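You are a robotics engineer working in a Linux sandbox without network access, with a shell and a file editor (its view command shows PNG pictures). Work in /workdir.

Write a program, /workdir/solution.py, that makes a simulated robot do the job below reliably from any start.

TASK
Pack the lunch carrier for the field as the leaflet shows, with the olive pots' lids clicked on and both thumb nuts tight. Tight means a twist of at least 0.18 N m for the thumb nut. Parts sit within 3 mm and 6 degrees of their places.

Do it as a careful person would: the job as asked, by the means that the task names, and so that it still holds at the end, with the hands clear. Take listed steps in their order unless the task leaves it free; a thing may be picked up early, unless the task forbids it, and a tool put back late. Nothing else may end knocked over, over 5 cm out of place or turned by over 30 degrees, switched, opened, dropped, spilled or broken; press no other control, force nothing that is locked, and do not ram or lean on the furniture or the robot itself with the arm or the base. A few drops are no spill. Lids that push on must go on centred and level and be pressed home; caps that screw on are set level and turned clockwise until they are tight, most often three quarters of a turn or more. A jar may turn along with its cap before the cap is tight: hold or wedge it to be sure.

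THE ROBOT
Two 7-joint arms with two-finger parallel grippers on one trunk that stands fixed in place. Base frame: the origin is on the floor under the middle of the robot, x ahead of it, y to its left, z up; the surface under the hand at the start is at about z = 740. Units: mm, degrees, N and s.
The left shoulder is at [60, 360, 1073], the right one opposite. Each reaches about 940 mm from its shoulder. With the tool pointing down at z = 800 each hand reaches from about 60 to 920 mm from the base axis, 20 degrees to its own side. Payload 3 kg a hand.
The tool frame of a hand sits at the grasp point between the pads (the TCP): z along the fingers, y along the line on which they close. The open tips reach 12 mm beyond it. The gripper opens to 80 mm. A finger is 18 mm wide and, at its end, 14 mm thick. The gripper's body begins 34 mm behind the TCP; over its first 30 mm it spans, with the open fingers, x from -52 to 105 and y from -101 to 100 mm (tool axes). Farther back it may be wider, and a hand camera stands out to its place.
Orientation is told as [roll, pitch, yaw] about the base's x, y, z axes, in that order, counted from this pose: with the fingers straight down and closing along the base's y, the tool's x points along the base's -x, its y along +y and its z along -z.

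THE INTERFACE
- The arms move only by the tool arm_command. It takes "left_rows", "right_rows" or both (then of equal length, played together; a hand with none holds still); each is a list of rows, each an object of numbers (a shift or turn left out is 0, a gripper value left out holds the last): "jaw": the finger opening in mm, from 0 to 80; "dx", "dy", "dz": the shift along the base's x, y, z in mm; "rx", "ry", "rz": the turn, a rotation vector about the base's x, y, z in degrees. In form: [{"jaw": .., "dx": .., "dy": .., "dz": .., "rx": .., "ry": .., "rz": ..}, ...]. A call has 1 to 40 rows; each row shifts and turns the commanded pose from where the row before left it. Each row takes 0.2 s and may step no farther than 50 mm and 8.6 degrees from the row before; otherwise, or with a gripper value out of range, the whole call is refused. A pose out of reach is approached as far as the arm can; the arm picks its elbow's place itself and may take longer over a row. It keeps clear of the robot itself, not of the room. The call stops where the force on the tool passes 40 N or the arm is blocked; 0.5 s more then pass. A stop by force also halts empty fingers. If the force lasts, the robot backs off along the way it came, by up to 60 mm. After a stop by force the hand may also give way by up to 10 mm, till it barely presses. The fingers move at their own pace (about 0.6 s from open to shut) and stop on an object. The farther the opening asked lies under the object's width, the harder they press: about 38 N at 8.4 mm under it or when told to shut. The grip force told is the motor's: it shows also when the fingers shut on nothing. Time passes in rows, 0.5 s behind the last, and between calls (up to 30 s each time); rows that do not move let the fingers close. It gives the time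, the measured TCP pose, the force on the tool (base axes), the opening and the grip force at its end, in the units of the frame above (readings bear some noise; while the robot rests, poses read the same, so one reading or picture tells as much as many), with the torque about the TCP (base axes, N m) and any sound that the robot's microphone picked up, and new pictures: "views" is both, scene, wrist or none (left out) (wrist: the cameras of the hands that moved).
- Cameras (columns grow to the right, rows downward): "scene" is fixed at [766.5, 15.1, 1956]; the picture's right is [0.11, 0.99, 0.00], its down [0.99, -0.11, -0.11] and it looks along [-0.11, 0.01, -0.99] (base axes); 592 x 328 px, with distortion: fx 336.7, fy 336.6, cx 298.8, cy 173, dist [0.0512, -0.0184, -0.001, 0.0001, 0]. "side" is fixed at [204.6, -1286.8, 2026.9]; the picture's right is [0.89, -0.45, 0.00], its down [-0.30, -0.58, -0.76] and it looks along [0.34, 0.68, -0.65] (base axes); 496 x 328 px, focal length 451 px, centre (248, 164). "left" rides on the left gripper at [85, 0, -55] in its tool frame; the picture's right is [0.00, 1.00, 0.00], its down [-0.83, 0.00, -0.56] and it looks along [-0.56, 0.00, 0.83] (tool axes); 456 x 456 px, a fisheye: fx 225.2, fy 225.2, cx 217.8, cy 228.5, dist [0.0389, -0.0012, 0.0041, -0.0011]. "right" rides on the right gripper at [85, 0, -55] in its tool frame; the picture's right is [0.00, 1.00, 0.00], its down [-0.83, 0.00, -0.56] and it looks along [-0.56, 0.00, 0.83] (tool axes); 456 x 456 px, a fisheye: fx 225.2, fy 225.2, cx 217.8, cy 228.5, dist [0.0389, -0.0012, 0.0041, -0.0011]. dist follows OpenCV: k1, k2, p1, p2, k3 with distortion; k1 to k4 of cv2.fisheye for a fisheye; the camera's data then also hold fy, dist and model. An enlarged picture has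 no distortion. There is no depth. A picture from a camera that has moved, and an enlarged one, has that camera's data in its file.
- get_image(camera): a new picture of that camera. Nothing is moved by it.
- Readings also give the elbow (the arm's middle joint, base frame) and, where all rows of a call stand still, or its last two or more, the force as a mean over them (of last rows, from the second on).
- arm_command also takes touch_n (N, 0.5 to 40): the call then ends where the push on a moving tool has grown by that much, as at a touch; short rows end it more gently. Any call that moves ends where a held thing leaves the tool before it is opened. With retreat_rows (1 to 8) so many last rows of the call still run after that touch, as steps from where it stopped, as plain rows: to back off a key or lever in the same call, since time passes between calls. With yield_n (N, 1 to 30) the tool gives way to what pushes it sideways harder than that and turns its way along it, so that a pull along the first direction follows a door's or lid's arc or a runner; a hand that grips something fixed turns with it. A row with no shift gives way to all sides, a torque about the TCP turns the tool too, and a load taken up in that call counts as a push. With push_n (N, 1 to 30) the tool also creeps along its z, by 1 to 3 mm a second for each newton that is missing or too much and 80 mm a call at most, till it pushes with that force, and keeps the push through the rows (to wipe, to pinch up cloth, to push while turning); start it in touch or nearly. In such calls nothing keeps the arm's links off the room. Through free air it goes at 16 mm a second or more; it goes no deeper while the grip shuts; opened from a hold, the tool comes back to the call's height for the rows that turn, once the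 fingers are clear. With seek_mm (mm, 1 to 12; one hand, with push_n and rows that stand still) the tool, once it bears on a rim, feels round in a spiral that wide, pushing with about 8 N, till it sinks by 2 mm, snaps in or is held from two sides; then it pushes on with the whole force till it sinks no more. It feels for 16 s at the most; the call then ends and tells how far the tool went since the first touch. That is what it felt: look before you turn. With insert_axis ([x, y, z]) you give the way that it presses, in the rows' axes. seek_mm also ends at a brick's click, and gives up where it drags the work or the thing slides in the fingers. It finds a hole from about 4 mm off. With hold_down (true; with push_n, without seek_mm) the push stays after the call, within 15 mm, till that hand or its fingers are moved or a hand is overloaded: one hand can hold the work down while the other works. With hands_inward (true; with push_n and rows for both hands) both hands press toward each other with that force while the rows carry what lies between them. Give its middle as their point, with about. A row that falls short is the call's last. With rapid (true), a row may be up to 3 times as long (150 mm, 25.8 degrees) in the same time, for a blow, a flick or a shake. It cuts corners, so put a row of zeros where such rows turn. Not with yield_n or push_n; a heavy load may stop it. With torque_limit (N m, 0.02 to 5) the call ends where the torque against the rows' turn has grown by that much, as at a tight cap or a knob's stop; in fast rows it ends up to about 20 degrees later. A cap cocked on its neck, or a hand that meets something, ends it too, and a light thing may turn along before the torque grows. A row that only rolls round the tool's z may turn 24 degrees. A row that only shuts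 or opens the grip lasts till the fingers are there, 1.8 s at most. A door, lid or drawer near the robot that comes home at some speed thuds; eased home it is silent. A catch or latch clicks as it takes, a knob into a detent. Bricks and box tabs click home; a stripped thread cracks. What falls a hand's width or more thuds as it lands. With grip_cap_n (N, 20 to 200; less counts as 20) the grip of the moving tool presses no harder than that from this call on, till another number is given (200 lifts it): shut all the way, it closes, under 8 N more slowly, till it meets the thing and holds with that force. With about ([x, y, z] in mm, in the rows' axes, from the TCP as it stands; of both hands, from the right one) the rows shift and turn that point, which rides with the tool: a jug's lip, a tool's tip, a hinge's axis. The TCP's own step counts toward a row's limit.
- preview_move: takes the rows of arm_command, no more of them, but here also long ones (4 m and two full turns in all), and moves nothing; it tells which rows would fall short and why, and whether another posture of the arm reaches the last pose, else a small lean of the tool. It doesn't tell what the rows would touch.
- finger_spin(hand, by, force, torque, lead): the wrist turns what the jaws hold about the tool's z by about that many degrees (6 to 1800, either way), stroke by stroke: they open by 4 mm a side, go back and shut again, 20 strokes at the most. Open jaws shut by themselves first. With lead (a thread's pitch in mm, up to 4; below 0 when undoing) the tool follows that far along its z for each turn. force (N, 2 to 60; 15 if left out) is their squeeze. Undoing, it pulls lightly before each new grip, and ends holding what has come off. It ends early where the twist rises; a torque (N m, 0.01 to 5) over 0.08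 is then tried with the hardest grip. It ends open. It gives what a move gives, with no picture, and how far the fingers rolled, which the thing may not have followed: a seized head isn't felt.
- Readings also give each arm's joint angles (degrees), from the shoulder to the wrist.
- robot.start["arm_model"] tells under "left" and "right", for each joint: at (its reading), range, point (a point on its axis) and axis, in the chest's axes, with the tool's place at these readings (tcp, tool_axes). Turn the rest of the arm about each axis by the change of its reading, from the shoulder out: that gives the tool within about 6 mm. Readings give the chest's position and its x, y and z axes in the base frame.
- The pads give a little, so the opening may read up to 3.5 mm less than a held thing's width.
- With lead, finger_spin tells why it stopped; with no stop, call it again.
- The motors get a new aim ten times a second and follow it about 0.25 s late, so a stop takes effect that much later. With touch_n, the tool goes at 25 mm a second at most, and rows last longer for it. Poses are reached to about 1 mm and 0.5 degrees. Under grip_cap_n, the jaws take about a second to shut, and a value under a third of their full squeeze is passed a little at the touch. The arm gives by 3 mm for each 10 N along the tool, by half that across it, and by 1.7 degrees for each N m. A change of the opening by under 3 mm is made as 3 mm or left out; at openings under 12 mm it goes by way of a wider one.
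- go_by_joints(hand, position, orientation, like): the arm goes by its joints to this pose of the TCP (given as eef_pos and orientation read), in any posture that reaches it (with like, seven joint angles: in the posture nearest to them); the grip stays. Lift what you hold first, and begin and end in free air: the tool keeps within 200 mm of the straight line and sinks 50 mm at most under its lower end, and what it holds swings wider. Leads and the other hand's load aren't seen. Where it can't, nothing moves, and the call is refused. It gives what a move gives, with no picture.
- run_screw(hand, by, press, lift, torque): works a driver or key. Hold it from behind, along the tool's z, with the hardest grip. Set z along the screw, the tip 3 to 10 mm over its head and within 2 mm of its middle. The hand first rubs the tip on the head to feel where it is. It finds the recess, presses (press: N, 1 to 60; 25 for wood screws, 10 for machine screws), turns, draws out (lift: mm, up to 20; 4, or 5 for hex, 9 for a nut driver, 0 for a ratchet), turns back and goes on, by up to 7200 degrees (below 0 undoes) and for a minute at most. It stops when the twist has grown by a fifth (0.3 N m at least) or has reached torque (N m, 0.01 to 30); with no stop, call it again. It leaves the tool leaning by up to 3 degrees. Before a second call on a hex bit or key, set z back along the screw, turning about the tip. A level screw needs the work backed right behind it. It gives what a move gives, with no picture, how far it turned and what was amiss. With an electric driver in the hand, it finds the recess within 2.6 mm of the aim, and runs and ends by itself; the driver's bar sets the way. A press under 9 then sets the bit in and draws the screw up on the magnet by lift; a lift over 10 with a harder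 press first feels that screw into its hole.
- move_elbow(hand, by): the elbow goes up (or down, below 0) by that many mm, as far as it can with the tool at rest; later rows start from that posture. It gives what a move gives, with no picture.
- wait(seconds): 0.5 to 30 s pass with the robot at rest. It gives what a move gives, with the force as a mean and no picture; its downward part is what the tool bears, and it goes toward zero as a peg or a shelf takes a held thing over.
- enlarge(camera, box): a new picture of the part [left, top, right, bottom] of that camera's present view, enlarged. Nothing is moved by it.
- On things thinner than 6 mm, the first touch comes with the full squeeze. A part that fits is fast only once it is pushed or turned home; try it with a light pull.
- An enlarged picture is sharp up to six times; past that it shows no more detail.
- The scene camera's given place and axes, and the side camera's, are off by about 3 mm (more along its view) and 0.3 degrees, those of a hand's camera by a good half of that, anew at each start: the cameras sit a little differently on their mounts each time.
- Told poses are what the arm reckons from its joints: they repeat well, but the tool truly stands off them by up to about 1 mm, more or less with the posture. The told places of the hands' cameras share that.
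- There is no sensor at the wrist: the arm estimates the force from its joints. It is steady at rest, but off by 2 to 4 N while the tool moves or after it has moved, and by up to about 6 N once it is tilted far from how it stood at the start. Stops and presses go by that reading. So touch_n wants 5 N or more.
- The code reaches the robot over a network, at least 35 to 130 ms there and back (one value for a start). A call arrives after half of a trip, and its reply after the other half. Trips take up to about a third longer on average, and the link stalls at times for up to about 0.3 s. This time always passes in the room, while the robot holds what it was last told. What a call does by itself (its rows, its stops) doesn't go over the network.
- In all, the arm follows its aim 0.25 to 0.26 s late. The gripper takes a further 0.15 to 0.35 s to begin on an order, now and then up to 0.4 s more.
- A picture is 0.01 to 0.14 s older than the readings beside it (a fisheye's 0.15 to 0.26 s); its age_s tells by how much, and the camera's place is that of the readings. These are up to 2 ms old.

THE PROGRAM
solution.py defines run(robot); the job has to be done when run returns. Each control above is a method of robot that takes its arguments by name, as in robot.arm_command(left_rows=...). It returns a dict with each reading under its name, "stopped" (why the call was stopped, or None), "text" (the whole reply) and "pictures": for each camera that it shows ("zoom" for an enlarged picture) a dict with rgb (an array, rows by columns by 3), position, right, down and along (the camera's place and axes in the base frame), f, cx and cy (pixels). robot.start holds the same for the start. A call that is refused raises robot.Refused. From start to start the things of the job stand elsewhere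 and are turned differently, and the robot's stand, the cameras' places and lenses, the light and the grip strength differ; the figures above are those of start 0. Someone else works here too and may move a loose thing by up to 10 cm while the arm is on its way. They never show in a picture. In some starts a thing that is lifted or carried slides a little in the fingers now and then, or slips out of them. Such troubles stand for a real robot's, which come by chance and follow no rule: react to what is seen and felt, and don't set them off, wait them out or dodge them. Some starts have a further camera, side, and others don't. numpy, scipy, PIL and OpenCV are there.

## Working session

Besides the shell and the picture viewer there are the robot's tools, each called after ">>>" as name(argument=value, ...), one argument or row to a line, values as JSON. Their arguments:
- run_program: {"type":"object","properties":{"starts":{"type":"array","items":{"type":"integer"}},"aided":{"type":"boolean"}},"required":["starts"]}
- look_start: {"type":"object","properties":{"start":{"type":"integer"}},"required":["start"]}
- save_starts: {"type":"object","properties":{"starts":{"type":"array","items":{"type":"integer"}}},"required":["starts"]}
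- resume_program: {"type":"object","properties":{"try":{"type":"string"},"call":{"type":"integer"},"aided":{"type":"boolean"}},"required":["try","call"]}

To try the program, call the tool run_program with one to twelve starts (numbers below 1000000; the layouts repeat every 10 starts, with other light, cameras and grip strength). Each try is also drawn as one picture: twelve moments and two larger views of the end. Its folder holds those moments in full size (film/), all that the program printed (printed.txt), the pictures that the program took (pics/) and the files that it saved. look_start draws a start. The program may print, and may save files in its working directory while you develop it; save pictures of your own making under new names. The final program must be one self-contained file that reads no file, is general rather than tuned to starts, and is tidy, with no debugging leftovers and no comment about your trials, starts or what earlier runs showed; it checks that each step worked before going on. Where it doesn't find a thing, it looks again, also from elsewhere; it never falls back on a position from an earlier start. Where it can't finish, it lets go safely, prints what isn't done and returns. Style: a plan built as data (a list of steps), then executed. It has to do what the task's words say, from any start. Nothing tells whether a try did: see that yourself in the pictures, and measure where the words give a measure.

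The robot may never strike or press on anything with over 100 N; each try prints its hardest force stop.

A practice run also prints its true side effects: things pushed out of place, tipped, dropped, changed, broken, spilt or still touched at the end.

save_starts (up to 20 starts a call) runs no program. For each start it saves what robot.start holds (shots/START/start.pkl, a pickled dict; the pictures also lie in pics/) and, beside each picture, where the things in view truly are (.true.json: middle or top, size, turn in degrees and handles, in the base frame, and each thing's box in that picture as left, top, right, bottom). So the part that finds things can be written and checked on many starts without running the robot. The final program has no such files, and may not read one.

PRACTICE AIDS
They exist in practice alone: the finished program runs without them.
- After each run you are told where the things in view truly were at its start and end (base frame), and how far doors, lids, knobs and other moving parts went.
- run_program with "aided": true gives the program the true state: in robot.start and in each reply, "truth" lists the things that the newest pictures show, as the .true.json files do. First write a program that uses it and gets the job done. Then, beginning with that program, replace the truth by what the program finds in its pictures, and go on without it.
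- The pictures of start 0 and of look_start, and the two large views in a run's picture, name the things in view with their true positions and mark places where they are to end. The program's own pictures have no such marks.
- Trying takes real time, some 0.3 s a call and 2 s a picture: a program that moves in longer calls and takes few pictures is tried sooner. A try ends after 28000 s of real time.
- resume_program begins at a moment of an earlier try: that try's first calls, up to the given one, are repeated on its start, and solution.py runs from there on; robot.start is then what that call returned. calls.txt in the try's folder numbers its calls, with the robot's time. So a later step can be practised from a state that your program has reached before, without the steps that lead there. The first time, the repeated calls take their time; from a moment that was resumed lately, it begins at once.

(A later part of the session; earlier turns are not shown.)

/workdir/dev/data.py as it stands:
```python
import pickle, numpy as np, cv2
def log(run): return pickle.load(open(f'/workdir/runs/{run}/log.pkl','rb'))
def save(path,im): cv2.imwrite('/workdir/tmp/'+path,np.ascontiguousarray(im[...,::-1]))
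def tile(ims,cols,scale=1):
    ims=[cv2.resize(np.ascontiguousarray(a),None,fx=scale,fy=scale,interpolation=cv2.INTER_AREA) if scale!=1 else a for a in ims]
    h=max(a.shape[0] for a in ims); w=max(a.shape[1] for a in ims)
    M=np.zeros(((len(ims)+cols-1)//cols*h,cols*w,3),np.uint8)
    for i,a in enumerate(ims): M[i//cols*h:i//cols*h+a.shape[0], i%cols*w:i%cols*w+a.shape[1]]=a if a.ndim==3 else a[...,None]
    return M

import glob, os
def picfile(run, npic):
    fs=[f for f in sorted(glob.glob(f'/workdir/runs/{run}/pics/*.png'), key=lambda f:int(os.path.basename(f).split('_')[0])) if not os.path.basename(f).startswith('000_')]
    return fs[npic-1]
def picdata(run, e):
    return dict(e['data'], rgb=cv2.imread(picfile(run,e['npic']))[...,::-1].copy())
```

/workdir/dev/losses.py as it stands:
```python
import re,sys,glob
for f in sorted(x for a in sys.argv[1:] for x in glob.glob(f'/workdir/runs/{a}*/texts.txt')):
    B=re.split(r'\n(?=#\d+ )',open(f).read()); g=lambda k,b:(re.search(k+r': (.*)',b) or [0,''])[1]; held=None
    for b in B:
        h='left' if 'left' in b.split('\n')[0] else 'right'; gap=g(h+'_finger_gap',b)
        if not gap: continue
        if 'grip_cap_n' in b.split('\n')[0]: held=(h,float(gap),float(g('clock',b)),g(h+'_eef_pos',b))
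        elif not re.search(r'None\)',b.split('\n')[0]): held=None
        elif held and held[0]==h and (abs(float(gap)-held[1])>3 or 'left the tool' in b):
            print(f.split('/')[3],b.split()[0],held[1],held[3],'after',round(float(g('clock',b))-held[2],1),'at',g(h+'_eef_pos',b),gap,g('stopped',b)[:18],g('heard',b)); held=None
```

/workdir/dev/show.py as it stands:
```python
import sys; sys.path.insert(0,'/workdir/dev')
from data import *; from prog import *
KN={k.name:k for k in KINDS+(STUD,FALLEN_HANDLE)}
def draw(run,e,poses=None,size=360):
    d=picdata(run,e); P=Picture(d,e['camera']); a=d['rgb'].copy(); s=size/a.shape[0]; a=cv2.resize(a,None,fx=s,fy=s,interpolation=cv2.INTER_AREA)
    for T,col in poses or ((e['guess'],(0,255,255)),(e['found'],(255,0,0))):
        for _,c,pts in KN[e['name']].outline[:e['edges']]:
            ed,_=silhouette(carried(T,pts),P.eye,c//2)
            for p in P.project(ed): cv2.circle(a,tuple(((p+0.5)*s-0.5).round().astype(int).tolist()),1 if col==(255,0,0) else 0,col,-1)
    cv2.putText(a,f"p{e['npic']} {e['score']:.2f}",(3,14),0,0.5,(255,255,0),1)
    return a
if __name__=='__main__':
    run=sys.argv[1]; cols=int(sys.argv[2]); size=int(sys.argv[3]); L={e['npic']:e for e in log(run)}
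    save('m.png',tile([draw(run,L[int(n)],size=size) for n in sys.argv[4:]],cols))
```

>>> run_program(
  starts=[50,51,52,53,54,55,56,57,58,59,60,61],
)

```text
start 50: the program ran to its end; ended at 2036 s after 875 calls; force stops 0; side effects: none; picture: runs/032_start50/film.png
truly, at the start (base frame, mm): carrier frame middle [810.0, 20.0, 835.0], turned -90.0 degrees; red lunch tin middle [911.0, 245.0, 767.0], turned -75.0 degrees; stuffed pepper middle [596.0, 341.0, 759.0], turned -81.0 degrees; stuffed pepper middle [594.0, 273.0, 759.0], turned -66.0 degrees; stuffed pepper middle [615.0, 200.0, 759.0], turned -50.0 degrees; stuffed pepper middle [697.0, 73.0, 759.0], turned -11.0 degrees; blue lunch tin middle [819.0, -183.0, 767.0], turned -94.0 degrees; olive pot middle [623.0, -159.0, 754.0], turned -91.0 degrees; olive pot middle [705.0, -142.0, 754.0], turned -98.0 degrees; cream lunch tin middle [784.0, 453.0, 767.0], turned 1.0 degrees; sesame bread ring middle [639.0, -29.0, 752.0], turned -78.0 degrees; carrier lid middle [821.0, -373.0, 751.0], turned -99.0 degrees; carrier handle middle [741.0, 219.0, 761.0], turned -64.0 degrees; olive pot lid middle [605.0, -294.0, 745.0], turned -93.0 degrees; olive pot lid middle [688.0, -289.0, 745.0], turned -112.0 degrees; thumb nut middle [607.0, -391.0, 746.0], turned -78.0 degrees
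truly, at the end (base frame, mm): carrier frame middle [776.0, 3.0, 835.0], turned -89.0 degrees; red lunch tin middle [776.0, 3.0, 772.0], turned -89.0 degrees; stuffed pepper middle [750.0, 29.0, 771.0], turned -105.0 degrees; stuffed pepper middle [750.0, -22.0, 771.0], turned -90.0 degrees; stuffed pepper middle [802.0, 29.0, 771.0], turned -59.0 degrees; stuffed pepper middle [803.0, -23.0, 771.0], turned -15.0 degrees; blue lunch tin middle [776.0, 3.0, 822.0], turned -90.0 degrees; olive pot middle [776.0, -28.0, 816.0], turned -91.0 degrees; olive pot middle [777.0, 34.0, 816.0], turned -87.0 degrees; cream lunch tin middle [777.0, 3.0, 872.0], turned -89.0 degrees; sesame bread ring middle [776.0, 3.0, 864.0], turned -67.0 degrees; carrier lid middle [777.0, 4.0, 906.0], turned -58.0 degrees; carrier handle middle [777.0, 3.0, 938.0], turned -89.0 degrees; olive pot lid middle [776.0, -28.0, 828.0], turned -77.0 degrees; olive pot lid middle [777.0, 34.0, 828.0], turned -90.0 degrees; thumb nut middle [777.0, -76.0, 928.0], turned -58.0 degrees
put right nut: the thumb nut has left the fingers
calls 875 real 2354 clock 2036.4

start 51: the program ran to its end; ended at 3247 s after 1608 calls; force stops 0; side effects: none; picture: runs/032_start51/film.png
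truly, at the start (base frame, mm): carrier frame middle [792.0, 19.0, 835.0], turned -90.0 degrees; red lunch tin middle [891.0, 228.0, 767.0], turned -90.0 degrees; stuffed pepper middle [709.0, 301.0, 759.0], turned -55.0 degrees; stuffed pepper middle [635.0, 285.0, 759.0], turned -104.0 degrees; stuffed pepper middle [582.0, 211.0, 759.0], turned -40.0 degrees; stuffed pepper middle [634.0, 97.0, 759.0], turned -32.0 degrees; blue lunch tin middle [819.0, -190.0, 767.0], turned -90.0 degrees; olive pot middle [635.0, -177.0, 754.0], turned -87.0 degrees; olive pot middle [704.0, -181.0, 754.0], turned -94.0 degrees; cream lunch tin middle [806.0, 446.0, 767.0], turned 20.0 degrees; sesame bread ring middle [646.0, -71.0, 752.0], turned -86.0 degrees; carrier lid middle [854.0, -396.0, 751.0], turned -79.0 degrees; carrier handle middle [700.0, 140.0, 761.0], turned -90.0 degrees; olive pot lid middle [611.0, -271.0, 745.0], turned -55.0 degrees; olive pot lid middle [703.0, -259.0, 745.0], turned -94.0 degrees; thumb nut middle [607.0, -344.0, 746.0], turned -110.0 degrees
truly, at the end (base frame, mm): carrier frame middle [781.0, 13.0, 835.0], turned -89.0 degrees; red lunch tin middle [781.0, 13.0, 772.0], turned -88.0 degrees; stuffed pepper middle [756.0, -14.0, 771.0], turned -93.0 degrees; stuffed pepper middle [754.0, 37.0, 771.0], turned -122.0 degrees; stuffed pepper middle [808.0, 40.0, 771.0], turned -49.0 degrees; stuffed pepper middle [809.0, -13.0, 771.0], turned -34.0 degrees; blue lunch tin middle [782.0, 13.0, 822.0], turned -88.0 degrees; olive pot middle [782.0, -18.0, 816.0], turned -80.0 degrees; olive pot middle [780.0, 43.0, 816.0], turned -50.0 degrees; cream lunch tin middle [782.0, 13.0, 872.0], turned -89.0 degrees; sesame bread ring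 middle [783.0, 13.0, 864.0], turned -79.0 degrees; carrier lid middle [782.0, 12.0, 906.0], turned -32.0 degrees; carrier handle middle [782.0, 13.0, 938.0], turned -89.0 degrees; olive pot lid middle [780.0, 43.0, 828.0], turned -28.0 degrees; olive pot lid middle [782.0, -18.0, 828.0], turned 169.0 degrees; thumb nut middle [783.0, -66.0, 928.0], turned -91.0 degrees
s lid: the pot lid doesn't go into its seat
put right pot's lid: the pot lid doesn't go into its seat
put right nut: the carrier is not to be found
put right nut: the fingers haven't got the thumb nut
calls 1608 real 3547 clock 3247.1

start 52: the program ran to its end; ended at 2652 s after 1150 calls; force stops 0; side effects: lc pepper3 on the floor; picture: runs/032_start52/film.png
truly, at the start (base frame, mm): carrier frame middle [810.0, 20.0, 835.0], turned -90.0 degrees; red lunch tin middle [852.0, 233.0, 767.0], turned -81.0 degrees; stuffed pepper middle [609.0, 353.0, 759.0], turned -105.0 degrees; stuffed pepper middle [620.0, 273.0, 759.0], turned -85.0 degrees; stuffed pepper middle [611.0, 205.0, 759.0], turned -53.0 degrees; stuffed pepper middle [591.0, 97.0, 759.0], turned -62.0 degrees; blue lunch tin middle [821.0, -187.0, 767.0], turned -95.0 degrees; olive pot middle [598.0, -140.0, 754.0], turned -92.0 degrees; olive pot middle [667.0, -187.0, 754.0], turned -102.0 degrees; cream lunch tin middle [800.0, 452.0, 767.0], turned 24.0 degrees; sesame bread ring middle [618.0, -17.0, 752.0], turned -77.0 degrees; carrier lid middle [832.0, -388.0, 751.0], turned -102.0 degrees; carrier handle middle [710.0, 165.0, 761.0], turned -95.0 degrees; olive pot lid middle [585.0, -273.0, 745.0], turned -94.0 degrees; olive pot lid middle [667.0, -280.0, 745.0], turned -76.0 degrees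; thumb nut middle [614.0, -369.0, 746.0], turned -107.0 degrees
truly, at the end (base frame, mm): carrier frame middle [763.0, 3.0, 835.0], turned -89.0 degrees; red lunch tin middle [762.0, 2.0, 772.0], turned -89.0 degrees; stuffed pepper middle [737.0, -25.0, 771.0], turned -137.0 degrees; stuffed pepper middle [788.0, 30.0, 771.0], turned 153.0 degrees; stuffed pepper middle [790.0, -22.0, 771.0], turned -52.0 degrees; stuffed pepper middle [341.0, 170.0, 19.0], turned -12.0 degrees; blue lunch tin middle [821.0, -187.0, 767.0], turned -95.0 degrees; olive pot middle [598.0, -140.0, 754.0], turned -92.0 degrees; olive pot middle [667.0, -187.0, 754.0], turned -102.0 degrees; cream lunch tin middle [800.0, 452.0, 767.0], turned 24.0 degrees; sesame bread ring middle [618.0, -17.0, 752.0], turned -77.0 degrees; carrier lid middle [832.0, -388.0, 751.0], turned -102.0 degrees; carrier handle middle [710.0, 165.0, 761.0], turned -95.0 degrees; olive pot lid middle [585.0, -273.0, 745.0], turned -94.0 degrees; olive pot lid middle [667.0, -280.0, 745.0], turned -76.0 degrees; thumb nut middle [614.0, -369.0, 746.0], turned -107.0 degrees
 be found
put near left pepper: no pepper is to be found
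gave up on: put near left pepper
Not done: put near left pepper; put blue tin; put left pot; put right pot; put left pot's lid; press left pot'
calls 1150 real 2553 clock 2652.5

start 53: the program ran to its end; ended at 2023 s after 810 calls; force stops 0; side effects: none; picture: runs/032_start53/film.png
truly, at the start (base frame, mm): carrier frame middle [810.0, 20.0, 835.0], turned -90.0 degrees; red lunch tin middle [816.0, 222.0, 767.0], turned -88.0 degrees; stuffed pepper middle [666.0, 391.0, 759.0], turned -69.0 degrees; stuffed pepper middle [604.0, 282.0, 759.0], turned -31.0 degrees; stuffed pepper middle [696.0, 285.0, 759.0], turned -55.0 degrees; stuffed pepper middle [610.0, 135.0, 759.0], turned -61.0 degrees; blue lunch tin middle [819.0, -182.0, 767.0], turned -88.0 degrees; olive pot middle [620.0, -208.0, 754.0], turned -96.0 degrees; olive pot middle [697.0, -189.0, 754.0], turned -96.0 degrees; cream lunch tin middle [815.0, 455.0, 767.0], turned 8.0 degrees; sesame bread ring middle [658.0, -61.0, 752.0], turned -60.0 degrees; carrier lid middle [838.0, -392.0, 751.0], turned -87.0 degrees; carrier handle middle [683.0, 135.0, 761.0], turned -95.0 degrees; olive pot lid middle [603.0, -310.0, 745.0], turned -98.0 degrees; olive pot lid middle [684.0, -292.0, 745.0], turned -83.0 degrees; thumb nut middle [637.0, -426.0, 746.0], turned -122.0 degrees
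truly, at the end (base frame, mm): carrier frame middle [777.0, 3.0, 835.0], turned -94.0 degrees; red lunch tin middle [777.0, 3.0, 772.0], turned -93.0 degrees; stuffed pepper middle [753.0, 32.0, 771.0], turned -103.0 degrees; stuffed pepper middle [750.0, -20.0, 771.0], turned -59.0 degrees; stuffed pepper middle [806.0, 27.0, 771.0], turned -79.0 degrees; stuffed pepper middle [803.0, -24.0, 771.0], turned -70.0 degrees; blue lunch tin middle [777.0, 2.0, 822.0], turned -94.0 degrees; olive pot middle [776.0, -28.0, 816.0], turned -93.0 degrees; olive pot middle [779.0, 34.0, 816.0], turned -73.0 degrees; cream lunch tin middle [778.0, 3.0, 872.0], turned -94.0 degrees; sesame bread ring middle [778.0, 2.0, 864.0], turned -60.0 degrees; carrier lid middle [779.0, 4.0, 906.0], turned -45.0 degrees; carrier handle middle [778.0, 3.0, 938.0], turned -94.0 degrees; olive pot lid middle [776.0, -28.0, 828.0], turned -82.0 degrees; olive pot lid middle [779.0, 34.0, 828.0], turned -55.0 degrees; thumb nut middle [772.0, -76.0, 928.0], turned -100.0 degrees

calls 810 real 2285 clock 2023.4

start 54: the program ran to its end; ended at 2039 s after 866 calls; force stops 0; side effects: none; picture: runs/032_start54/film.png
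truly, at the start (base frame, mm): carrier frame middle [811.0, 20.0, 835.0], turned -92.0 degrees; red lunch tin middle [803.0, 230.0, 767.0], turned -89.0 degrees; stuffed pepper middle [644.0, 360.0, 759.0], turned -63.0 degrees; stuffed pepper middle [606.0, 291.0, 759.0], turned -78.0 degrees; stuffed pepper middle [624.0, 222.0, 759.0], turned -23.0 degrees; stuffed pepper middle [606.0, 144.0, 759.0], turned -30.0 degrees; blue lunch tin middle [819.0, -191.0, 767.0], turned -88.0 degrees; olive pot middle [601.0, -173.0, 754.0], turned -62.0 degrees; olive pot middle [700.0, -204.0, 754.0], turned -83.0 degrees; cream lunch tin middle [797.0, 435.0, 767.0], turned -16.0 degrees; sesame bread ring middle [654.0, -45.0, 752.0], turned -117.0 degrees; carrier lid middle [819.0, -373.0, 751.0], turned -88.0 degrees; carrier handle middle [687.0, 176.0, 761.0], turned -93.0 degrees; olive pot lid middle [592.0, -314.0, 745.0], turned -94.0 degrees; olive pot lid middle [703.0, -291.0, 745.0], turned -93.0 degrees; thumb nut middle [715.0, -421.0, 746.0], turned -88.0 degrees
truly, at the end (base frame, mm): carrier frame middle [780.0, 2.0, 835.0], turned -90.0 degrees; red lunch tin middle [779.0, 2.0, 772.0], turned -90.0 degrees; stuffed pepper middle [753.0, 27.0, 771.0], turned -87.0 degrees; stuffed pepper middle [753.0, -25.0, 771.0], turned -98.0 degrees; stuffed pepper middle [806.0, 29.0, 771.0], turned -33.0 degrees; stuffed pepper middle [805.0, -25.0, 771.0], turned -36.0 degrees; blue lunch tin middle [780.0, 2.0, 822.0], turned -90.0 degrees; olive pot middle [779.0, -29.0, 816.0], turned -58.0 degrees; olive pot middle [779.0, 33.0, 816.0], turned -68.0 degrees; cream lunch tin middle [780.0, 1.0, 872.0], turned -90.0 degrees; sesame bread ring middle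 [780.0, 1.0, 864.0], turned -117.0 degrees; carrier lid middle [780.0, 1.0, 906.0], turned -47.0 degrees; carrier handle middle [780.0, 2.0, 938.0], turned -91.0 degrees; olive pot lid middle [779.0, -29.0, 828.0], turned -74.0 degrees; olive pot lid middle [779.0, 33.0, 828.0], turned -66.0 degrees; thumb nut middle [779.0, -77.0, 928.0], turned -70.0 degrees
put left nut: the thumb nut has left the fingers
calls 866 real 2365 clock 2038.9

start 55: the program ran to its end; ended at 2137 s after 904 calls; force stops 0; side effects: none; picture: runs/032_start55/film.png
truly, at the start (base frame, mm): carrier frame middle [810.0, 20.0, 835.0], turned -90.0 degrees; red lunch tin middle [846.0, 258.0, 767.0], turned -85.0 degrees; stuffed pepper middle [630.0, 368.0, 759.0], turned -96.0 degrees; stuffed pepper middle [600.0, 299.0, 759.0], turned -102.0 degrees; stuffed pepper middle [692.0, 299.0, 759.0], turned -72.0 degrees; stuffed pepper middle [630.0, 137.0, 759.0], turned -48.0 degrees; blue lunch tin middle [848.0, -185.0, 767.0], turned -88.0 degrees; olive pot middle [631.0, -198.0, 754.0], turned -91.0 degrees; olive pot middle [732.0, -204.0, 754.0], turned -107.0 degrees; cream lunch tin middle [789.0, 454.0, 767.0], turned 10.0 degrees; sesame bread ring middle [660.0, -50.0, 752.0], turned -105.0 degrees; carrier lid middle [802.0, -393.0, 751.0], turned -89.0 degrees; carrier handle middle [700.0, 131.0, 761.0], turned -81.0 degrees; olive pot lid middle [599.0, -290.0, 745.0], turned -99.0 degrees; olive pot lid middle [688.0, -298.0, 745.0], turned -89.0 degrees; thumb nut middle [635.0, -412.0, 746.0], turned -109.0 degrees
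truly, at the end (base frame, mm): carrier frame middle [777.0, 4.0, 835.0], turned -89.0 degrees; red lunch tin middle [777.0, 3.0, 772.0], turned -89.0 degrees; stuffed pepper middle [752.0, 28.0, 771.0], turned -125.0 degrees; stuffed pepper middle [752.0, -23.0, 771.0], turned -126.0 degrees; stuffed pepper middle [803.0, 30.0, 771.0], turned -91.0 degrees; stuffed pepper middle [804.0, -22.0, 771.0], turned -57.0 degrees; blue lunch tin middle [777.0, 4.0, 822.0], turned -89.0 degrees; olive pot middle [778.0, -27.0, 816.0], turned -85.0 degrees; olive pot middle [776.0, 36.0, 816.0], turned -91.0 degrees; cream lunch tin middle [778.0, 4.0, 872.0], turned -89.0 degrees; sesame bread ring middle [779.0, 4.0, 864.0], turned -103.0 degrees; carrier lid middle [779.0, 5.0, 906.0], turned -48.0 degrees; carrier handle middle [778.0, 3.0, 938.0], turned -89.0 degrees; olive pot lid middle [778.0, -27.0, 828.0], turned -83.0 degrees; olive pot lid middle [776.0, 36.0, 828.0], turned 86.0 degrees; thumb nut middle [779.0, -75.0, 928.0], turned -103.0 degrees
slide red tin: the handle has been moved
put left pot's lid: the pot lid doesn't stay in its place
calls 904 real 2364 clock 2137.3

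start 56: the program ran to its end; ended at 2428 s after 1047 calls; force stops 0; side effects: none; picture: runs/032_start56/film.png
truly, at the start (base frame, mm): carrier frame middle [810.0, 20.0, 835.0], turned -90.0 degrees; red lunch tin middle [823.0, 232.0, 767.0], turned -88.0 degrees; stuffed pepper middle [689.0, 281.0, 759.0], turned -82.0 degrees; stuffed pepper middle [598.0, 270.0, 759.0], turned -71.0 degrees; stuffed pepper middle [592.0, 199.0, 759.0], turned -43.0 degrees; stuffed pepper middle [601.0, 98.0, 759.0], turned -9.0 degrees; blue lunch tin middle [851.0, -192.0, 767.0], turned -89.0 degrees; olive pot middle [604.0, -209.0, 754.0], turned -86.0 degrees; olive pot middle [700.0, -206.0, 754.0], turned -87.0 degrees; cream lunch tin middle [859.0, 417.0, 767.0], turned 3.0 degrees; sesame bread ring middle [634.0, -65.0, 752.0], turned -72.0 degrees; carrier lid middle [824.0, -415.0, 751.0], turned -99.0 degrees; carrier handle middle [699.0, 127.0, 761.0], turned -78.0 degrees; olive pot lid middle [615.0, -280.0, 745.0], turned -90.0 degrees; olive pot lid middle [704.0, -290.0, 745.0], turned -83.0 degrees; thumb nut middle [696.0, -414.0, 746.0], turned -97.0 degrees
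truly, at the end (base frame, mm): carrier frame middle [763.0, 2.0, 835.0], turned -87.0 degrees; red lunch tin middle [762.0, 1.0, 772.0], turned -87.0 degrees; stuffed pepper middle [787.0, 29.0, 771.0], turned -100.0 degrees; stuffed pepper middle [739.0, -25.0, 771.0], turned -93.0 degrees; stuffed pepper middle [620.0, 182.0, 760.0], turned -126.0 degrees; stuffed pepper middle [790.0, -22.0, 771.0], turned -11.0 degrees; blue lunch tin middle [851.0, -192.0, 767.0], turned -89.0 degrees; olive pot middle [604.0, -209.0, 754.0], turned -86.0 degrees; olive pot middle [700.0, -206.0, 754.0], turned -87.0 degrees; cream lunch tin middle [859.0, 417.0, 767.0], turned 3.0 degrees; sesame bread ring middle [634.0, -65.0, 752.0], turned -72.0 degrees; carrier lid middle [824.0, -415.0, 751.0], turned -99.0 degrees; carrier handle middle [715.0, 190.0, 761.0], turned -135.0 degrees; olive pot lid middle [615.0, -280.0, 745.0], turned -90.0 degrees; olive pot lid middle [704.0, -290.0, 745.0], turned -83.0 degrees; thumb nut middle [696.0, -414.0, 746.0], turned -97.0 degrees
 be found
put near left pepper: no pepper is to be found
gave up on: put near left pepper
Not done: put near left pepper; put blue tin; put left pot; put right pot; put left pot's lid; press left pot'
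calls 1047 real 2314 clock 2428.4

start 57: the program ran to its end; ended at 1927 s after 788 calls; force stops 0; side effects: none; picture: runs/032_start57/film.png
truly, at the start (base frame, mm): carrier frame middle [810.0, 20.0, 835.0], turned -90.0 degrees; red lunch tin middle [826.0, 219.0, 767.0], turned -89.0 degrees; stuffed pepper middle [625.0, 384.0, 759.0], turned -108.0 degrees; stuffed pepper middle [616.0, 295.0, 759.0], turned -65.0 degrees; stuffed pepper middle [632.0, 211.0, 759.0], turned -38.0 degrees; stuffed pepper middle [588.0, 98.0, 759.0], turned -7.0 degrees; blue lunch tin middle [830.0, -180.0, 767.0], turned -90.0 degrees; olive pot middle [626.0, -202.0, 754.0], turned -94.0 degrees; olive pot middle [700.0, -191.0, 754.0], turned -84.0 degrees; cream lunch tin middle [836.0, 402.0, 767.0], turned -6.0 degrees; sesame bread ring middle [617.0, -82.0, 752.0], turned -108.0 degrees; carrier lid middle [819.0, -391.0, 751.0], turned -98.0 degrees; carrier handle middle [700.0, 151.0, 761.0], turned -89.0 degrees; olive pot lid middle [620.0, -291.0, 745.0], turned -92.0 degrees; olive pot lid middle [700.0, -280.0, 745.0], turned -90.0 degrees; thumb nut middle [654.0, -414.0, 746.0], turned -87.0 degrees
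truly, at the end (base frame, mm): carrier frame middle [778.0, 4.0, 835.0], turned -85.0 degrees; red lunch tin middle [778.0, 4.0, 772.0], turned -85.0 degrees; stuffed pepper middle [751.0, 27.0, 771.0], turned -132.0 degrees; stuffed pepper middle [754.0, -25.0, 771.0], turned -85.0 degrees; stuffed pepper middle [803.0, 31.0, 771.0], turned -48.0 degrees; stuffed pepper middle [805.0, -19.0, 771.0], turned -7.0 degrees; blue lunch tin middle [778.0, 5.0, 822.0], turned -85.0 degrees; olive pot middle [781.0, -27.0, 816.0], turned -84.0 degrees; olive pot middle [776.0, 37.0, 816.0], turned -40.0 degrees; cream lunch tin middle [779.0, 4.0, 872.0], turned -85.0 degrees; sesame bread ring middle [779.0, 4.0, 864.0], turned -109.0 degrees; carrier lid middle [779.0, 4.0, 906.0], turned -54.0 degrees; carrier handle middle [779.0, 4.0, 938.0], turned -86.0 degrees; olive pot lid middle [781.0, -27.0, 828.0], turned -72.0 degrees; olive pot lid middle [776.0, 37.0, 828.0], turned -65.0 degrees; thumb nut middle [785.0, -75.0, 928.0], turned -64.0 degrees

calls 788 real 2233 clock 1926.9

start 58: the program ran to its end; ended at 2032 s after 861 calls; force stops 0; side effects: none; picture: runs/032_start58/film.png
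truly, at the start (base frame, mm): carrier frame middle [810.0, 20.0, 835.0], turned -90.0 degrees; red lunch tin middle [850.0, 239.0, 767.0], turned -105.0 degrees; stuffed pepper middle [581.0, 349.0, 759.0], turned -68.0 degrees; stuffed pepper middle [685.0, 327.0, 759.0], turned -92.0 degrees; stuffed pepper middle [642.0, 201.0, 759.0], turned -18.0 degrees; stuffed pepper middle [656.0, 118.0, 759.0], turned -3.0 degrees; blue lunch tin middle [815.0, -180.0, 767.0], turned -90.0 degrees; olive pot middle [620.0, -189.0, 754.0], turned -116.0 degrees; olive pot middle [693.0, -177.0, 754.0], turned -92.0 degrees; cream lunch tin middle [854.0, 439.0, 767.0], turned -1.0 degrees; sesame bread ring middle [630.0, -59.0, 752.0], turned -105.0 degrees; carrier lid middle [812.0, -395.0, 751.0], turned -92.0 degrees; carrier handle middle [707.0, 122.0, 761.0], turned -91.0 degrees; olive pot lid middle [584.0, -268.0, 745.0], turned -89.0 degrees; olive pot lid middle [675.0, -272.0, 745.0], turned -81.0 degrees; thumb nut middle [604.0, -370.0, 746.0], turned -114.0 degrees
truly, at the end (base frame, mm): carrier frame middle [778.0, 2.0, 835.0], turned -89.0 degrees; red lunch tin middle [778.0, 2.0, 772.0], turned -88.0 degrees; stuffed pepper middle [751.0, 27.0, 771.0], turned -95.0 degrees; stuffed pepper middle [753.0, -25.0, 771.0], turned -121.0 degrees; stuffed pepper middle [804.0, 30.0, 771.0], turned -26.0 degrees; stuffed pepper middle [805.0, -24.0, 771.0], turned -16.0 degrees; blue lunch tin middle [778.0, 3.0, 822.0], turned -88.0 degrees; olive pot middle [779.0, -28.0, 816.0], turned -109.0 degrees; olive pot middle [777.0, 34.0, 816.0], turned -71.0 degrees; cream lunch tin middle [779.0, 2.0, 872.0], turned -89.0 degrees; sesame bread ring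 middle [779.0, 2.0, 864.0], turned -103.0 degrees; carrier lid middle [779.0, 3.0, 906.0], turned -49.0 degrees; carrier handle middle [779.0, 2.0, 938.0], turned -89.0 degrees; olive pot lid middle [779.0, -28.0, 828.0], turned -74.0 degrees; olive pot lid middle [777.0, 34.0, 828.0], turned -59.0 degrees; thumb nut middle [776.0, 81.0, 928.0], turned -87.0 degrees
put handle: the handle has left the fingers
calls 861 real 2294 clock 2032.0

start 59: the program ran to its end; ended at 2019 s after 843 calls; force stops 0; side effects: none; picture: runs/032_start59/film.png
truly, at the start (base frame, mm): carrier frame middle [824.0, 20.0, 835.0], turned -91.0 degrees; red lunch tin middle [830.0, 220.0, 767.0], turned -90.0 degrees; stuffed pepper middle [616.0, 360.0, 759.0], turned -78.0 degrees; stuffed pepper middle [586.0, 289.0, 759.0], turned -58.0 degrees; stuffed pepper middle [587.0, 206.0, 759.0], turned -29.0 degrees; stuffed pepper middle [592.0, 106.0, 759.0], turned -55.0 degrees; blue lunch tin middle [823.0, -191.0, 767.0], turned -92.0 degrees; olive pot middle [594.0, -184.0, 754.0], turned -66.0 degrees; olive pot middle [687.0, -193.0, 754.0], turned -96.0 degrees; cream lunch tin middle [847.0, 437.0, 767.0], turned 34.0 degrees; sesame bread ring middle [661.0, -37.0, 752.0], turned -75.0 degrees; carrier lid middle [842.0, -400.0, 751.0], turned -83.0 degrees; carrier handle middle [694.0, 163.0, 761.0], turned -77.0 degrees; olive pot lid middle [600.0, -293.0, 745.0], turned -57.0 degrees; olive pot lid middle [692.0, -267.0, 745.0], turned -93.0 degrees; thumb nut middle [645.0, -375.0, 746.0], turned -105.0 degrees
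truly, at the end (base frame, mm): carrier frame middle [780.0, 5.0, 835.0], turned -92.0 degrees; red lunch tin middle [780.0, 6.0, 772.0], turned -92.0 degrees; stuffed pepper middle [755.0, 32.0, 771.0], turned -106.0 degrees; stuffed pepper middle [754.0, -19.0, 771.0], turned -80.0 degrees; stuffed pepper middle [807.0, 30.0, 771.0], turned -42.0 degrees; stuffed pepper middle [806.0, -21.0, 771.0], turned -57.0 degrees; blue lunch tin middle [779.0, 5.0, 822.0], turned -92.0 degrees; olive pot middle [779.0, -26.0, 816.0], turned -63.0 degrees; olive pot middle [780.0, 35.0, 816.0], turned -84.0 degrees; cream lunch tin middle [780.0, 5.0, 872.0], turned -92.0 degrees; sesame bread ring middle [780.0, 4.0, 864.0], turned -77.0 degrees; carrier lid middle [781.0, 4.0, 906.0], turned -41.0 degrees; carrier handle middle [780.0, 5.0, 938.0], turned -92.0 degrees; olive pot lid middle [779.0, -26.0, 828.0], turned -38.0 degrees; olive pot lid middle [780.0, 35.0, 828.0], turned -75.0 degrees; thumb nut middle [777.0, -74.0, 928.0], turned -102.0 degrees

calls 843 real 2295 clock 2019.4

start 60: the program ran to its end; ended at 1879 s after 782 calls; force stops 0; side effects: none; picture: runs/032_start60/film.png
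truly, at the start (base frame, mm): carrier frame middle [810.0, 20.0, 835.0], turned -90.0 degrees; red lunch tin middle [911.0, 245.0, 767.0], turned -75.0 degrees; stuffed pepper middle [596.0, 341.0, 759.0], turned -81.0 degrees; stuffed pepper middle [594.0, 273.0, 759.0], turned -66.0 degrees; stuffed pepper middle [615.0, 200.0, 759.0], turned -50.0 degrees; stuffed pepper middle [697.0, 73.0, 759.0], turned -11.0 degrees; blue lunch tin middle [819.0, -183.0, 767.0], turned -94.0 degrees; olive pot middle [623.0, -159.0, 754.0], turned -91.0 degrees; olive pot middle [705.0, -142.0, 754.0], turned -98.0 degrees; cream lunch tin middle [784.0, 453.0, 767.0], turned 1.0 degrees; sesame bread ring middle [639.0, -29.0, 752.0], turned -78.0 degrees; carrier lid middle [821.0, -373.0, 751.0], turned -99.0 degrees; carrier handle middle [741.0, 219.0, 761.0], turned -64.0 degrees; olive pot lid middle [605.0, -294.0, 745.0], turned -93.0 degrees; olive pot lid middle [688.0, -289.0, 745.0], turned -112.0 degrees; thumb nut middle [607.0, -391.0, 746.0], turned -78.0 degrees
truly, at the end (base frame, mm): carrier frame middle [777.0, 3.0, 835.0], turned -89.0 degrees; red lunch tin middle [777.0, 3.0, 772.0], turned -89.0 degrees; stuffed pepper middle [751.0, 29.0, 771.0], turned -104.0 degrees; stuffed pepper middle [753.0, -24.0, 771.0], turned -89.0 degrees; stuffed pepper middle [803.0, 30.0, 771.0], turned -59.0 degrees; stuffed pepper middle [803.0, -22.0, 771.0], turned -15.0 degrees; blue lunch tin middle [777.0, 3.0, 822.0], turned -89.0 degrees; olive pot middle [777.0, -28.0, 816.0], turned -90.0 degrees; olive pot middle [777.0, 35.0, 816.0], turned -87.0 degrees; cream lunch tin middle [778.0, 3.0, 872.0], turned -89.0 degrees; sesame bread ring middle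 [779.0, 3.0, 864.0], turned -61.0 degrees; carrier lid middle [778.0, 4.0, 906.0], turned -58.0 degrees; carrier handle middle [778.0, 3.0, 938.0], turned -89.0 degrees; olive pot lid middle [777.0, -28.0, 828.0], turned -77.0 degrees; olive pot lid middle [777.0, 35.0, 828.0], turned -75.0 degrees; thumb nut middle [778.0, -76.0, 928.0], turned -67.0 degrees

calls 782 real 2193 clock 1878.6

start 61: the program ran to its end; ended at 2211 s after 950 calls; force stops 0; side effects: none; picture: runs/032_start61/film.png
truly, at the start (base frame, mm): carrier frame middle [792.0, 19.0, 835.0], turned -90.0 degrees; red lunch tin middle [891.0, 228.0, 767.0], turned -90.0 degrees; stuffed pepper middle [709.0, 301.0, 759.0], turned -55.0 degrees; stuffed pepper middle [635.0, 285.0, 759.0], turned -104.0 degrees; stuffed pepper middle [582.0, 211.0, 759.0], turned -40.0 degrees; stuffed pepper middle [634.0, 97.0, 759.0], turned -32.0 degrees; blue lunch tin middle [819.0, -190.0, 767.0], turned -90.0 degrees; olive pot middle [635.0, -177.0, 754.0], turned -87.0 degrees; olive pot middle [704.0, -181.0, 754.0], turned -94.0 degrees; cream lunch tin middle [806.0, 446.0, 767.0], turned 20.0 degrees; sesame bread ring middle [646.0, -71.0, 752.0], turned -86.0 degrees; carrier lid middle [854.0, -396.0, 751.0], turned -79.0 degrees; carrier handle middle [700.0, 140.0, 761.0], turned -90.0 degrees; olive pot lid middle [611.0, -271.0, 745.0], turned -55.0 degrees; olive pot lid middle [703.0, -259.0, 745.0], turned -94.0 degrees; thumb nut middle [607.0, -344.0, 746.0], turned -110.0 degrees
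truly, at the end (base frame, mm): carrier frame middle [778.0, 5.0, 835.0], turned -88.0 degrees; red lunch tin middle [778.0, 4.0, 772.0], turned -88.0 degrees; stuffed pepper middle [754.0, -21.0, 771.0], turned -78.0 degrees; stuffed pepper middle [750.0, 31.0, 771.0], turned -125.0 degrees; stuffed pepper middle [803.0, 31.0, 771.0], turned -48.0 degrees; stuffed pepper middle [805.0, -21.0, 771.0], turned -35.0 degrees; blue lunch tin middle [778.0, 4.0, 822.0], turned -89.0 degrees; olive pot middle [779.0, -26.0, 816.0], turned -81.0 degrees; olive pot middle [778.0, 35.0, 816.0], turned -107.0 degrees; cream lunch tin middle [779.0, 5.0, 872.0], turned -88.0 degrees; sesame bread ring middle [779.0, 4.0, 864.0], turned -84.0 degrees; carrier lid middle [780.0, 5.0, 906.0], turned -38.0 degrees; carrier handle middle [779.0, 5.0, 938.0], turned -88.0 degrees; olive pot lid middle [779.0, -26.0, 828.0], turned 105.0 degrees; olive pot lid middle [778.0, 35.0, 828.0], turned -69.0 degrees; thumb nut middle [781.0, -74.0, 928.0], turned -98.0 degrees
row 1 (left hand): the held thing left the tool; the commanded pose is now the measured
put right pot's lid: the pot lid doesn't stay in its place
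put right pot's lid: the pot lid has left the fingers
calls 950 real 2457 clock 2211.2
```

```bash
cd /workdir; python3 dev/losses.py 031 032 | cut -c1-130; for r in runs/032_*; do echo -n "${r: -2} grip $(grep -h -o -E 'finger_force: [0-9.]+' $r/texts.txt | cut -d' ' -f2 | sort -n | tail -1): "; awk '/^== tighten/{printf " | "} /TORQUE/{printf "%d ", $2*100}' $r/dbg.txt; echo; done; for s in 51 52 56 61; do echo "-- $s"; grep -E "^[a-z]" runs/032_start$s/dbg.txt | cut -c1-110 | uniq -c; done
```

```text
031_start28 #249 4.8 [757.0, -203.8, 788.6] after 1.5 at [756.7, -204.0, 832.9] 0.0  
031_start33 #194 38.0 [605.0, 283.5, 772.9] after 2.8 at [604.8, 284.0, 889.5] 30.0  
031_start33 #364 46.8 [619.6, -203.0, 772.3] after 1.4 at [619.4, -202.2, 815.9] 39.2  
031_start41 #371 47.1 [634.6, -171.9, 771.8] after 3.5 at [634.6, -173.0, 978.4] 39.4  thud
031_start41 #974 25.7 [674.1, -347.7, 755.9] after 5.9 at [754.9, -139.5, 991.2] 0.4  thud
032_start50 #734 25.8 [607.1, -390.8, 755.3] after 1.4 at [607.1, -390.3, 798.9] 8.3  
032_start52 #118 37.8 [587.3, 99.7, 772.4] after 3.2 at [586.9, 99.5, 968.2] 31.0  thud
032_start54 #588 25.8 [659.0, -352.0, 755.9] after 3.4 at [658.4, -351.6, 960.1] 8.2  thud
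032_start56 #173 37.6 [589.9, 195.3, 773.2] after 3.4 at [589.2, 195.2, 978.8] 30.0  thud
032_start58 #586 14.3 [775.2, 206.8, 778.7] after 1.3 at [774.7, 207.0, 821.6] 0.0  
032_start61 #76 4.6 [832.6, 252.4, 788.3] after 1.6 at [832.2, 252.4, 838.9] 12.2  
032_start61 #489 53.4 [762.9, -23.8, 842.5] after 14.5 at [631.6, -418.2, 805.9] 49.0  
50 grip 38.6:  | -9 41  | 1 0 1 0 -1 1 4 5 -8 63 
51 grip 38.7:  | 35  | 46 
52 grip 40.2: 
53 grip 31.7:  | 2 15 0 2 1 0 3 7 11 47  | -8 48 
54 grip 38.9:  | 3 -4 -2 2 0 4 8 34  | 16 1 -5 47 
55 grip 33.7:  | 5 5 52  | 9 10 35 
56 grip 33.3: 
57 grip 38.0:  | -7 42  | 23 
58 grip 36.5:  | 57  | -4 26 
59 grip 35.9:  | -13 39  | -5 40 
60 grip 39.7:  | -6 32  | 16 -2 -4 52 
61 grip 44.7:  | 38  | -3 27 
-- 51
      1 put left pot's lid: the pot lid isn't in its seat
      1 put right pot's lid: the pot lid doesn't go into its seat
      1 put right pot's lid: the pot lid doesn't stay in its place
      2 put right pot's lid: the pot lid doesn't go into its seat
      1 put right nut: the carrier is not to be found
      1 put right nut: the fingers haven't got the thumb nut
-- 52
      1 put far right pepper: the pepper has left the fingers
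      1 put far left pepper: the pepper meets nothing in its seat
      8 put near left pepper: no pepper is to be found
      1 gave up on: put near left pepper
-- 56
      1 put far left pepper: the pepper has left the fingers
      8 put near left pepper: no pepper is to be found
      1 gave up on: put near left pepper
-- 61
      1 put red tin: the red tin has left the fingers
      1 letting go: stopped in row 1 (left hand): the held thing left the tool; the commanded pose is now the measured
      1 put right pot's lid: the pot lid doesn't stay in its place
      1 put right pot's lid: the pot lid has left the fingers
```

```bash
cd /workdir && f() { sed -n "/== put $2 pot's lid/,/== press $2/p" runs/032_start$1/dbg.txt | grep -v -E "fit stud| pair |new \[" | sed 's/stopped in row.*touch//;s/  */ /g' | cut -c1-110 | head -$3; }; f 55 left 14; f 61 right 14; f 51 left 14;  f 51 right 22
```

```text
== put left pot's lid (call 347)
 #349 p89 fit olive pot 0.91 at [760.4 34.3 802. ] yaw -87.2 d [-0.04 0.28]
 #351 p90 fit carrier lid 0.84 at [ 801.5 -392.6 740. ] yaw 0.0 d [ 3.43 -2.59]
 #351 p90 fit pot lid 0.72 at [ 598.2 -288.8 740. ] yaw 0.0 d [ 0.08 -0.79]
 #351 p90 fit pot lid 0.75 at [ 687.4 -296.8 740. ] yaw 0.0 d [-0.7 -0.75]
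 #352 p91 fit pot lid 0.78 at [ 688.1 -297.2 740. ] yaw 0.0 d [ 0.66 -0.45]
 grip pot lid [([83.0, -15.0, -0.0], 2.0), ([60.0, -15.0, 0.0], 14.3)]
 #356 p92 fit pot lid 0.71 at [ 687.4 -297.2 740. ] yaw 60.0 d [-0.28 0.55]
 stop: [[759.9, 28.9, 839.3]] [[-2.7, 0.3, 3.8]]
 lowered: left -0.1 side [0.5 0.3] F [-2.7 0.3 3.8] gap 54.5
 #372 p93 fit pot lid 0.79 at [759. 34.8 824. ] yaw -87.2 d [-0.55 -1.4 ]
 #378 p96 fit pot lid 0.79 at [758.7 34.7 824. ] yaw -87.2 d [-0.53 -1.42]
put left pot's lid: the pot lid doesn't stay in its place
 #381 p97 fit handle 0.63 at [670.1 185.1 740. ] yaw 98.6 d [ 0.98 0.15 -1.44]
== put right pot's lid (call 398)
 #400 p97 fit olive pot 0.88 at [764.8 -28.3 802. ] yaw -87.2 d [0.23 0.67]
 #402 p98 fit thumb nut 0.68 at [ 607.8 -344.4 740. ] yaw 0.0 d [ 0.54 -1.09]
 #402 p98 fit pot lid 0.75 at [ 612.2 -271. 740. ] yaw 0.0 d [0.92 0.33]
 #402 p98 fit bread 0.54 at [646.7 -70.4 740. ] yaw 0.0 d [1.42 6.96]
 #403 p99 fit pot lid 0.77 at [ 611.5 -270.9 740. ] yaw 0.0 d [-0.7 0.16]
 grip pot lid [([-72.0, -15.0, 0.0], 1.9), ([-90.0, -15.0, 0.0], 38.2)]
 #407 p100 fit pot lid 0.69 at [ 611.1 -270.9 740. ] yaw -90.0 d [ 0.01 -0.42]
 stop: [[763.1, -23.4, 839.7]] [[0.9, -0.2, 0.7]]
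 lowered: left -0.2 side [ 0.6 -0.1] F [ 0.9 -0.2 0.7] gap 54.2
 #425 p101 fit pot lid 0.73 at [763.4 -29.2 824. ] yaw -87.2 d [ 0.91 -1.42]
 #432 p104 fit pot lid 0.74 at [763.4 -28.7 824. ] yaw -86.9 d [ 0.21 -1.59]
put right pot's lid: the pot lid doesn't stay in its place
 #435 p105 fit handle 0.63 at [698.8 139. 740. ] yaw 90.0 d [-0.56 -1.53 0.02]
== put left pot's lid (call 395)
 #397 p97 fit olive pot 0.90 at [760.7 38.5 802. ] yaw -88.3 d [0.56 3.94]
 #404 p100 fit pot lid 0.74 at [ 704.3 -258.3 740. ] yaw 0.0 d [ 0.13 -0.48]
 #404 p100 fit pot lid 0.69 at [ 612.9 -268.8 740. ] yaw 0.0 d [-1.31 -0.97]
 #405 p101 fit pot lid 0.77 at [ 704.1 -259.1 740. ] yaw 0.0 d [-0.21 -0.75]
 grip pot lid [([102.0, -15.0, 0.0], 3.4), ([80.0, -15.0, 0.0], 14.6)]
 #409 p102 fit pot lid 0.62 at [ 703.7 -260.2 740. ] yaw 80.0 d [-1.22 0.23]
 stop: [[761.7, 32.2, 843.8]] [[-0.5, 1.6, 1.0]]
 lowered: left 4.9 side [-0.3 -1. ] F [-0.5 1.6 1. ] gap 54.4
 #423 p103 hand pot lid 0.48 at [761.2 37.5 836.5] yaw 101.4 d [ 0.78 -0. -3.13]
 stop: [[761.9, 32.4, 843.6]] [[0.1, 1.6, 1.6]]
 lowered: left 3.6 side [-0.3 -0.1] F [0.1 1.6 1.6] gap 54.4
 #430 p104 hand pot lid 0.47 at [761.5 36.4 837. ] yaw 101.5 d [ 2.23 -0.35 -3.42]
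 stop: [[763.1, 33.1, 844.8]] [[-2.0, -0.1, 1.9]]
== put right pot's lid (call 644)
 #646 p156 fit olive pot 0.85 at [751. -11.2 802. ] yaw -92.5 d [ 1.82 -4.06]
 #652 p159 fit thumb nut 0.52 at [ 608.9 -344.3 740. ] yaw 0.0 d [-0.05 -0.83]
 #652 p159 fit pot lid 0.73 at [ 636.6 -410.8 740. ] yaw 0.0 d [-0.37 0.68]
 #652 p159 fit thumb nut 0.79 at [ 674.7 -349.9 740. ] yaw 0.0 d [-0.23 -0.35]
 #653 p160 fit pot lid 0.78 at [ 635.8 -411.4 740. ] yaw 0.0 d [-0.74 -0.59]
 grip pot lid [([67.0, 5.0, 0.0], -0.8), ([35.0, 5.0, -0.0], 9.6)]
 #657 p161 fit pot lid 0.65 at [ 635.3 -410.9 740. ] yaw 35.0 d [-0.18 0.76]
 stop: [[753.0, -7.2, 841.4]] [[-1.7, 1.1, 1.5]]
 lowered: left 2.0 side [ 0.9 -0.2] F [-1.7 1.1 1.5] gap 54.7
 #671 p162 hand pot lid 0.44 at [751.5 -10.3 832.8] yaw 67.2 d [-2.59 0.63 4.05]
 stop: [[753.1, -7.0, 841.7]] [[-1.1, 2.6, 1.3]]
 lowered: left 2.5 side [0.4 0.4] F [-1.1 2.6 1.3] gap 54.7
 #678 p163 hand pot lid 0.44 at [752.1 -9.7 833.1] yaw 67.2 d [-3.48 2.06 5.79]
 stop: [[753.4, -6.7, 842.9]] [[-0.6, 1.8, 0.5]]
 lowered: left 4.7 side [0. 0.2] F [-0.6 1.8 0.5] gap 54.7
 #684 p164 hand pot lid 0.45 at [753. -8.4 834.6] yaw 67.6 d [-4.36 3.14 7.06]
 stop: [[752.1, -6.8, 843.4]] [[0.0, 1.0, 3.1]]
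 lowered: left 4.8 side [ 0.3 -0.2] F [0. 1. 3.1] gap 54.7
 #690 p165 hand pot lid 0.41 at [751.2 -6.2 834.4] yaw 67.7 d [-6.08 3.95 8.23]
 stop: [[753.9, -7.8, 855.1]] [[0.1, 1.9, 0.1]]
 lowered: left 12.3 side [ 0.8 -0.4] F [0.1 1.9 0.1] gap 54.7
```

```bash
cd /workdir && sed -n "/== put left pot (/,/== put left pot's/p" runs/032_start51/dbg.txt | grep -v -E "fit stud| pair |new \[| 740\. " | sed 's/stopped in row.*touch//;s/  */ /g' | cut -c1-110 | head -40; python3 dev/show.py 032_start51 4 300 95 96 97 103 104 156 162 165
```

```text
== put left pot (call 269)
 #271 p72 fit blue tin 0.65 at [759.3 5.8 795. ] yaw -88.5 d [-0.01 0.07]
 grip olive pot [([82.0, -15.0, -0.0], 3.2), ([40.0, -15.0, 0.0], 10.0)]
 stop: [[757.6, 31.4, 843.9]] [[0.9, 2.9, 1.8]]
 lowered: left 10.0 side [ 0.3 -0.2] F [0.9 2.9 1.8] gap 46.8
 #288 p76 hand olive pot 0.73 at [758.9 40.8 818.3] yaw 81.5 d [-2.61 2.8 -1.54]
 stop: [[758.0, 31.0, 839.8]] [[1.0, 1.3, 2.6]]
 lowered: left 6.2 side [ 0.4 -0.4] F [1. 1.3 2.6] gap 46.8
 #292 p77 hand olive pot 0.71 at [758.5 42.2 813.2] yaw 81.5 d [-3.46 3.51 -1.7 ]
 lowered: left -0.9 side [ 0.2 -0.4] F [-0.7 2. 4.4] gap 46.8
 #303 p78 fit blue tin 0.59 at [758.2 6.6 795. ] yaw -88.5 d [-0.89 -1.03]
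 #305 p79 fit olive pot 0.88 at [757.9 37.6 802. ] yaw -88.5 d [0.54 0.53]
== put right pot (call 305)
 #307 p80 fit blue tin 0.61 at [758.4 6.2 795. ] yaw -88.5 d [0.44 0.14]
 grip olive pot [([-78.0, -15.0, 0.0], 3.1), ([-85.0, -15.0, 0.0], 27.8)]
 stop: [[758.6, -20.4, 837.6]] [[0.2, 0.4, 0.3]]
 lowered: left 3.4 side [ 1. -0.5] F [0.2 0.4 0.3] gap 47.2
 #327 p84 hand olive pot 0.74 at [757.2 -19.2 814.7] yaw -78.8 d [ 4.64 -1.82 1.09]
 stop: [[758.7, -19.6, 833.1]] [[-0.9, 0.2, 1.3]]
 lowered: left -0.4 side [ 0. -0.1] F [-0.9 0.2 1.3] gap 47.2
 #338 p85 fit blue tin 0.83 at [762.1 6.6 795. ] yaw -88.5 d [-0.27 3.72]
 #345 p88 fit olive pot 0.90 at [759.5 -24.4 802. ] yaw -88.4 d [-0.65 -3.45]
 #351 p91 fit olive pot 0.90 at [759.7 -24.4 802. ] yaw -88.3 d [-0.63 -3.16]
 grip olive pot [([-73.0, -15.0, 0.0], 1.1), ([-78.0, -15.0, 0.0], 0.5)]
 stop: [[761.2, -18.9, 839.1]] [[-2.2, 1.2, 0.8]]
 lowered: left 6.2 side [0.5 0.9] F [-2.2 1.2 0.8] gap 46.8
 #371 p92 hand olive pot 0.72 at [761.1 -19.5 815.1] yaw -73.3 d [ 4.66 -1.83 0.88]
 stop: [[761.1, -19.0, 838.7]] [[-2.4, 2.7, 0.5]]
 lowered: left 5.1 side [0. 0.4] F [-2.4 2.7 0.5] gap 46.8
 #375 p93 hand olive pot 0.72 at [761.1 -19.9 814.9] yaw -73.3 d [ 4.44 -1.56 0.88]
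 stop: [[761.0, -18.9, 838.3]] [[-2.7, 0.4, 0.5]]
 lowered: left 3.9 side [-0.6 0. ] F [-2.7 0.4 0.5] gap 46.8
 #382 p94 hand olive pot 0.73 at [762. -19.7 815.2] yaw -73.3 d [ 4.63 -2.61 0.01]
 lowered: left -1.0 side [0.3 0. ] F [-2.1 2.1 2.8] gap 46.8
 #393 p95 fit blue tin 0.81 at [763.2 7. 795. ] yaw -88.3 d [-0.32 1.32]
 #395 p96 fit olive pot 0.90 at [764.2 -23.4 802. ] yaw -88.3 d [-1.12 0.09]
== put left pot's lid (call 395)
```

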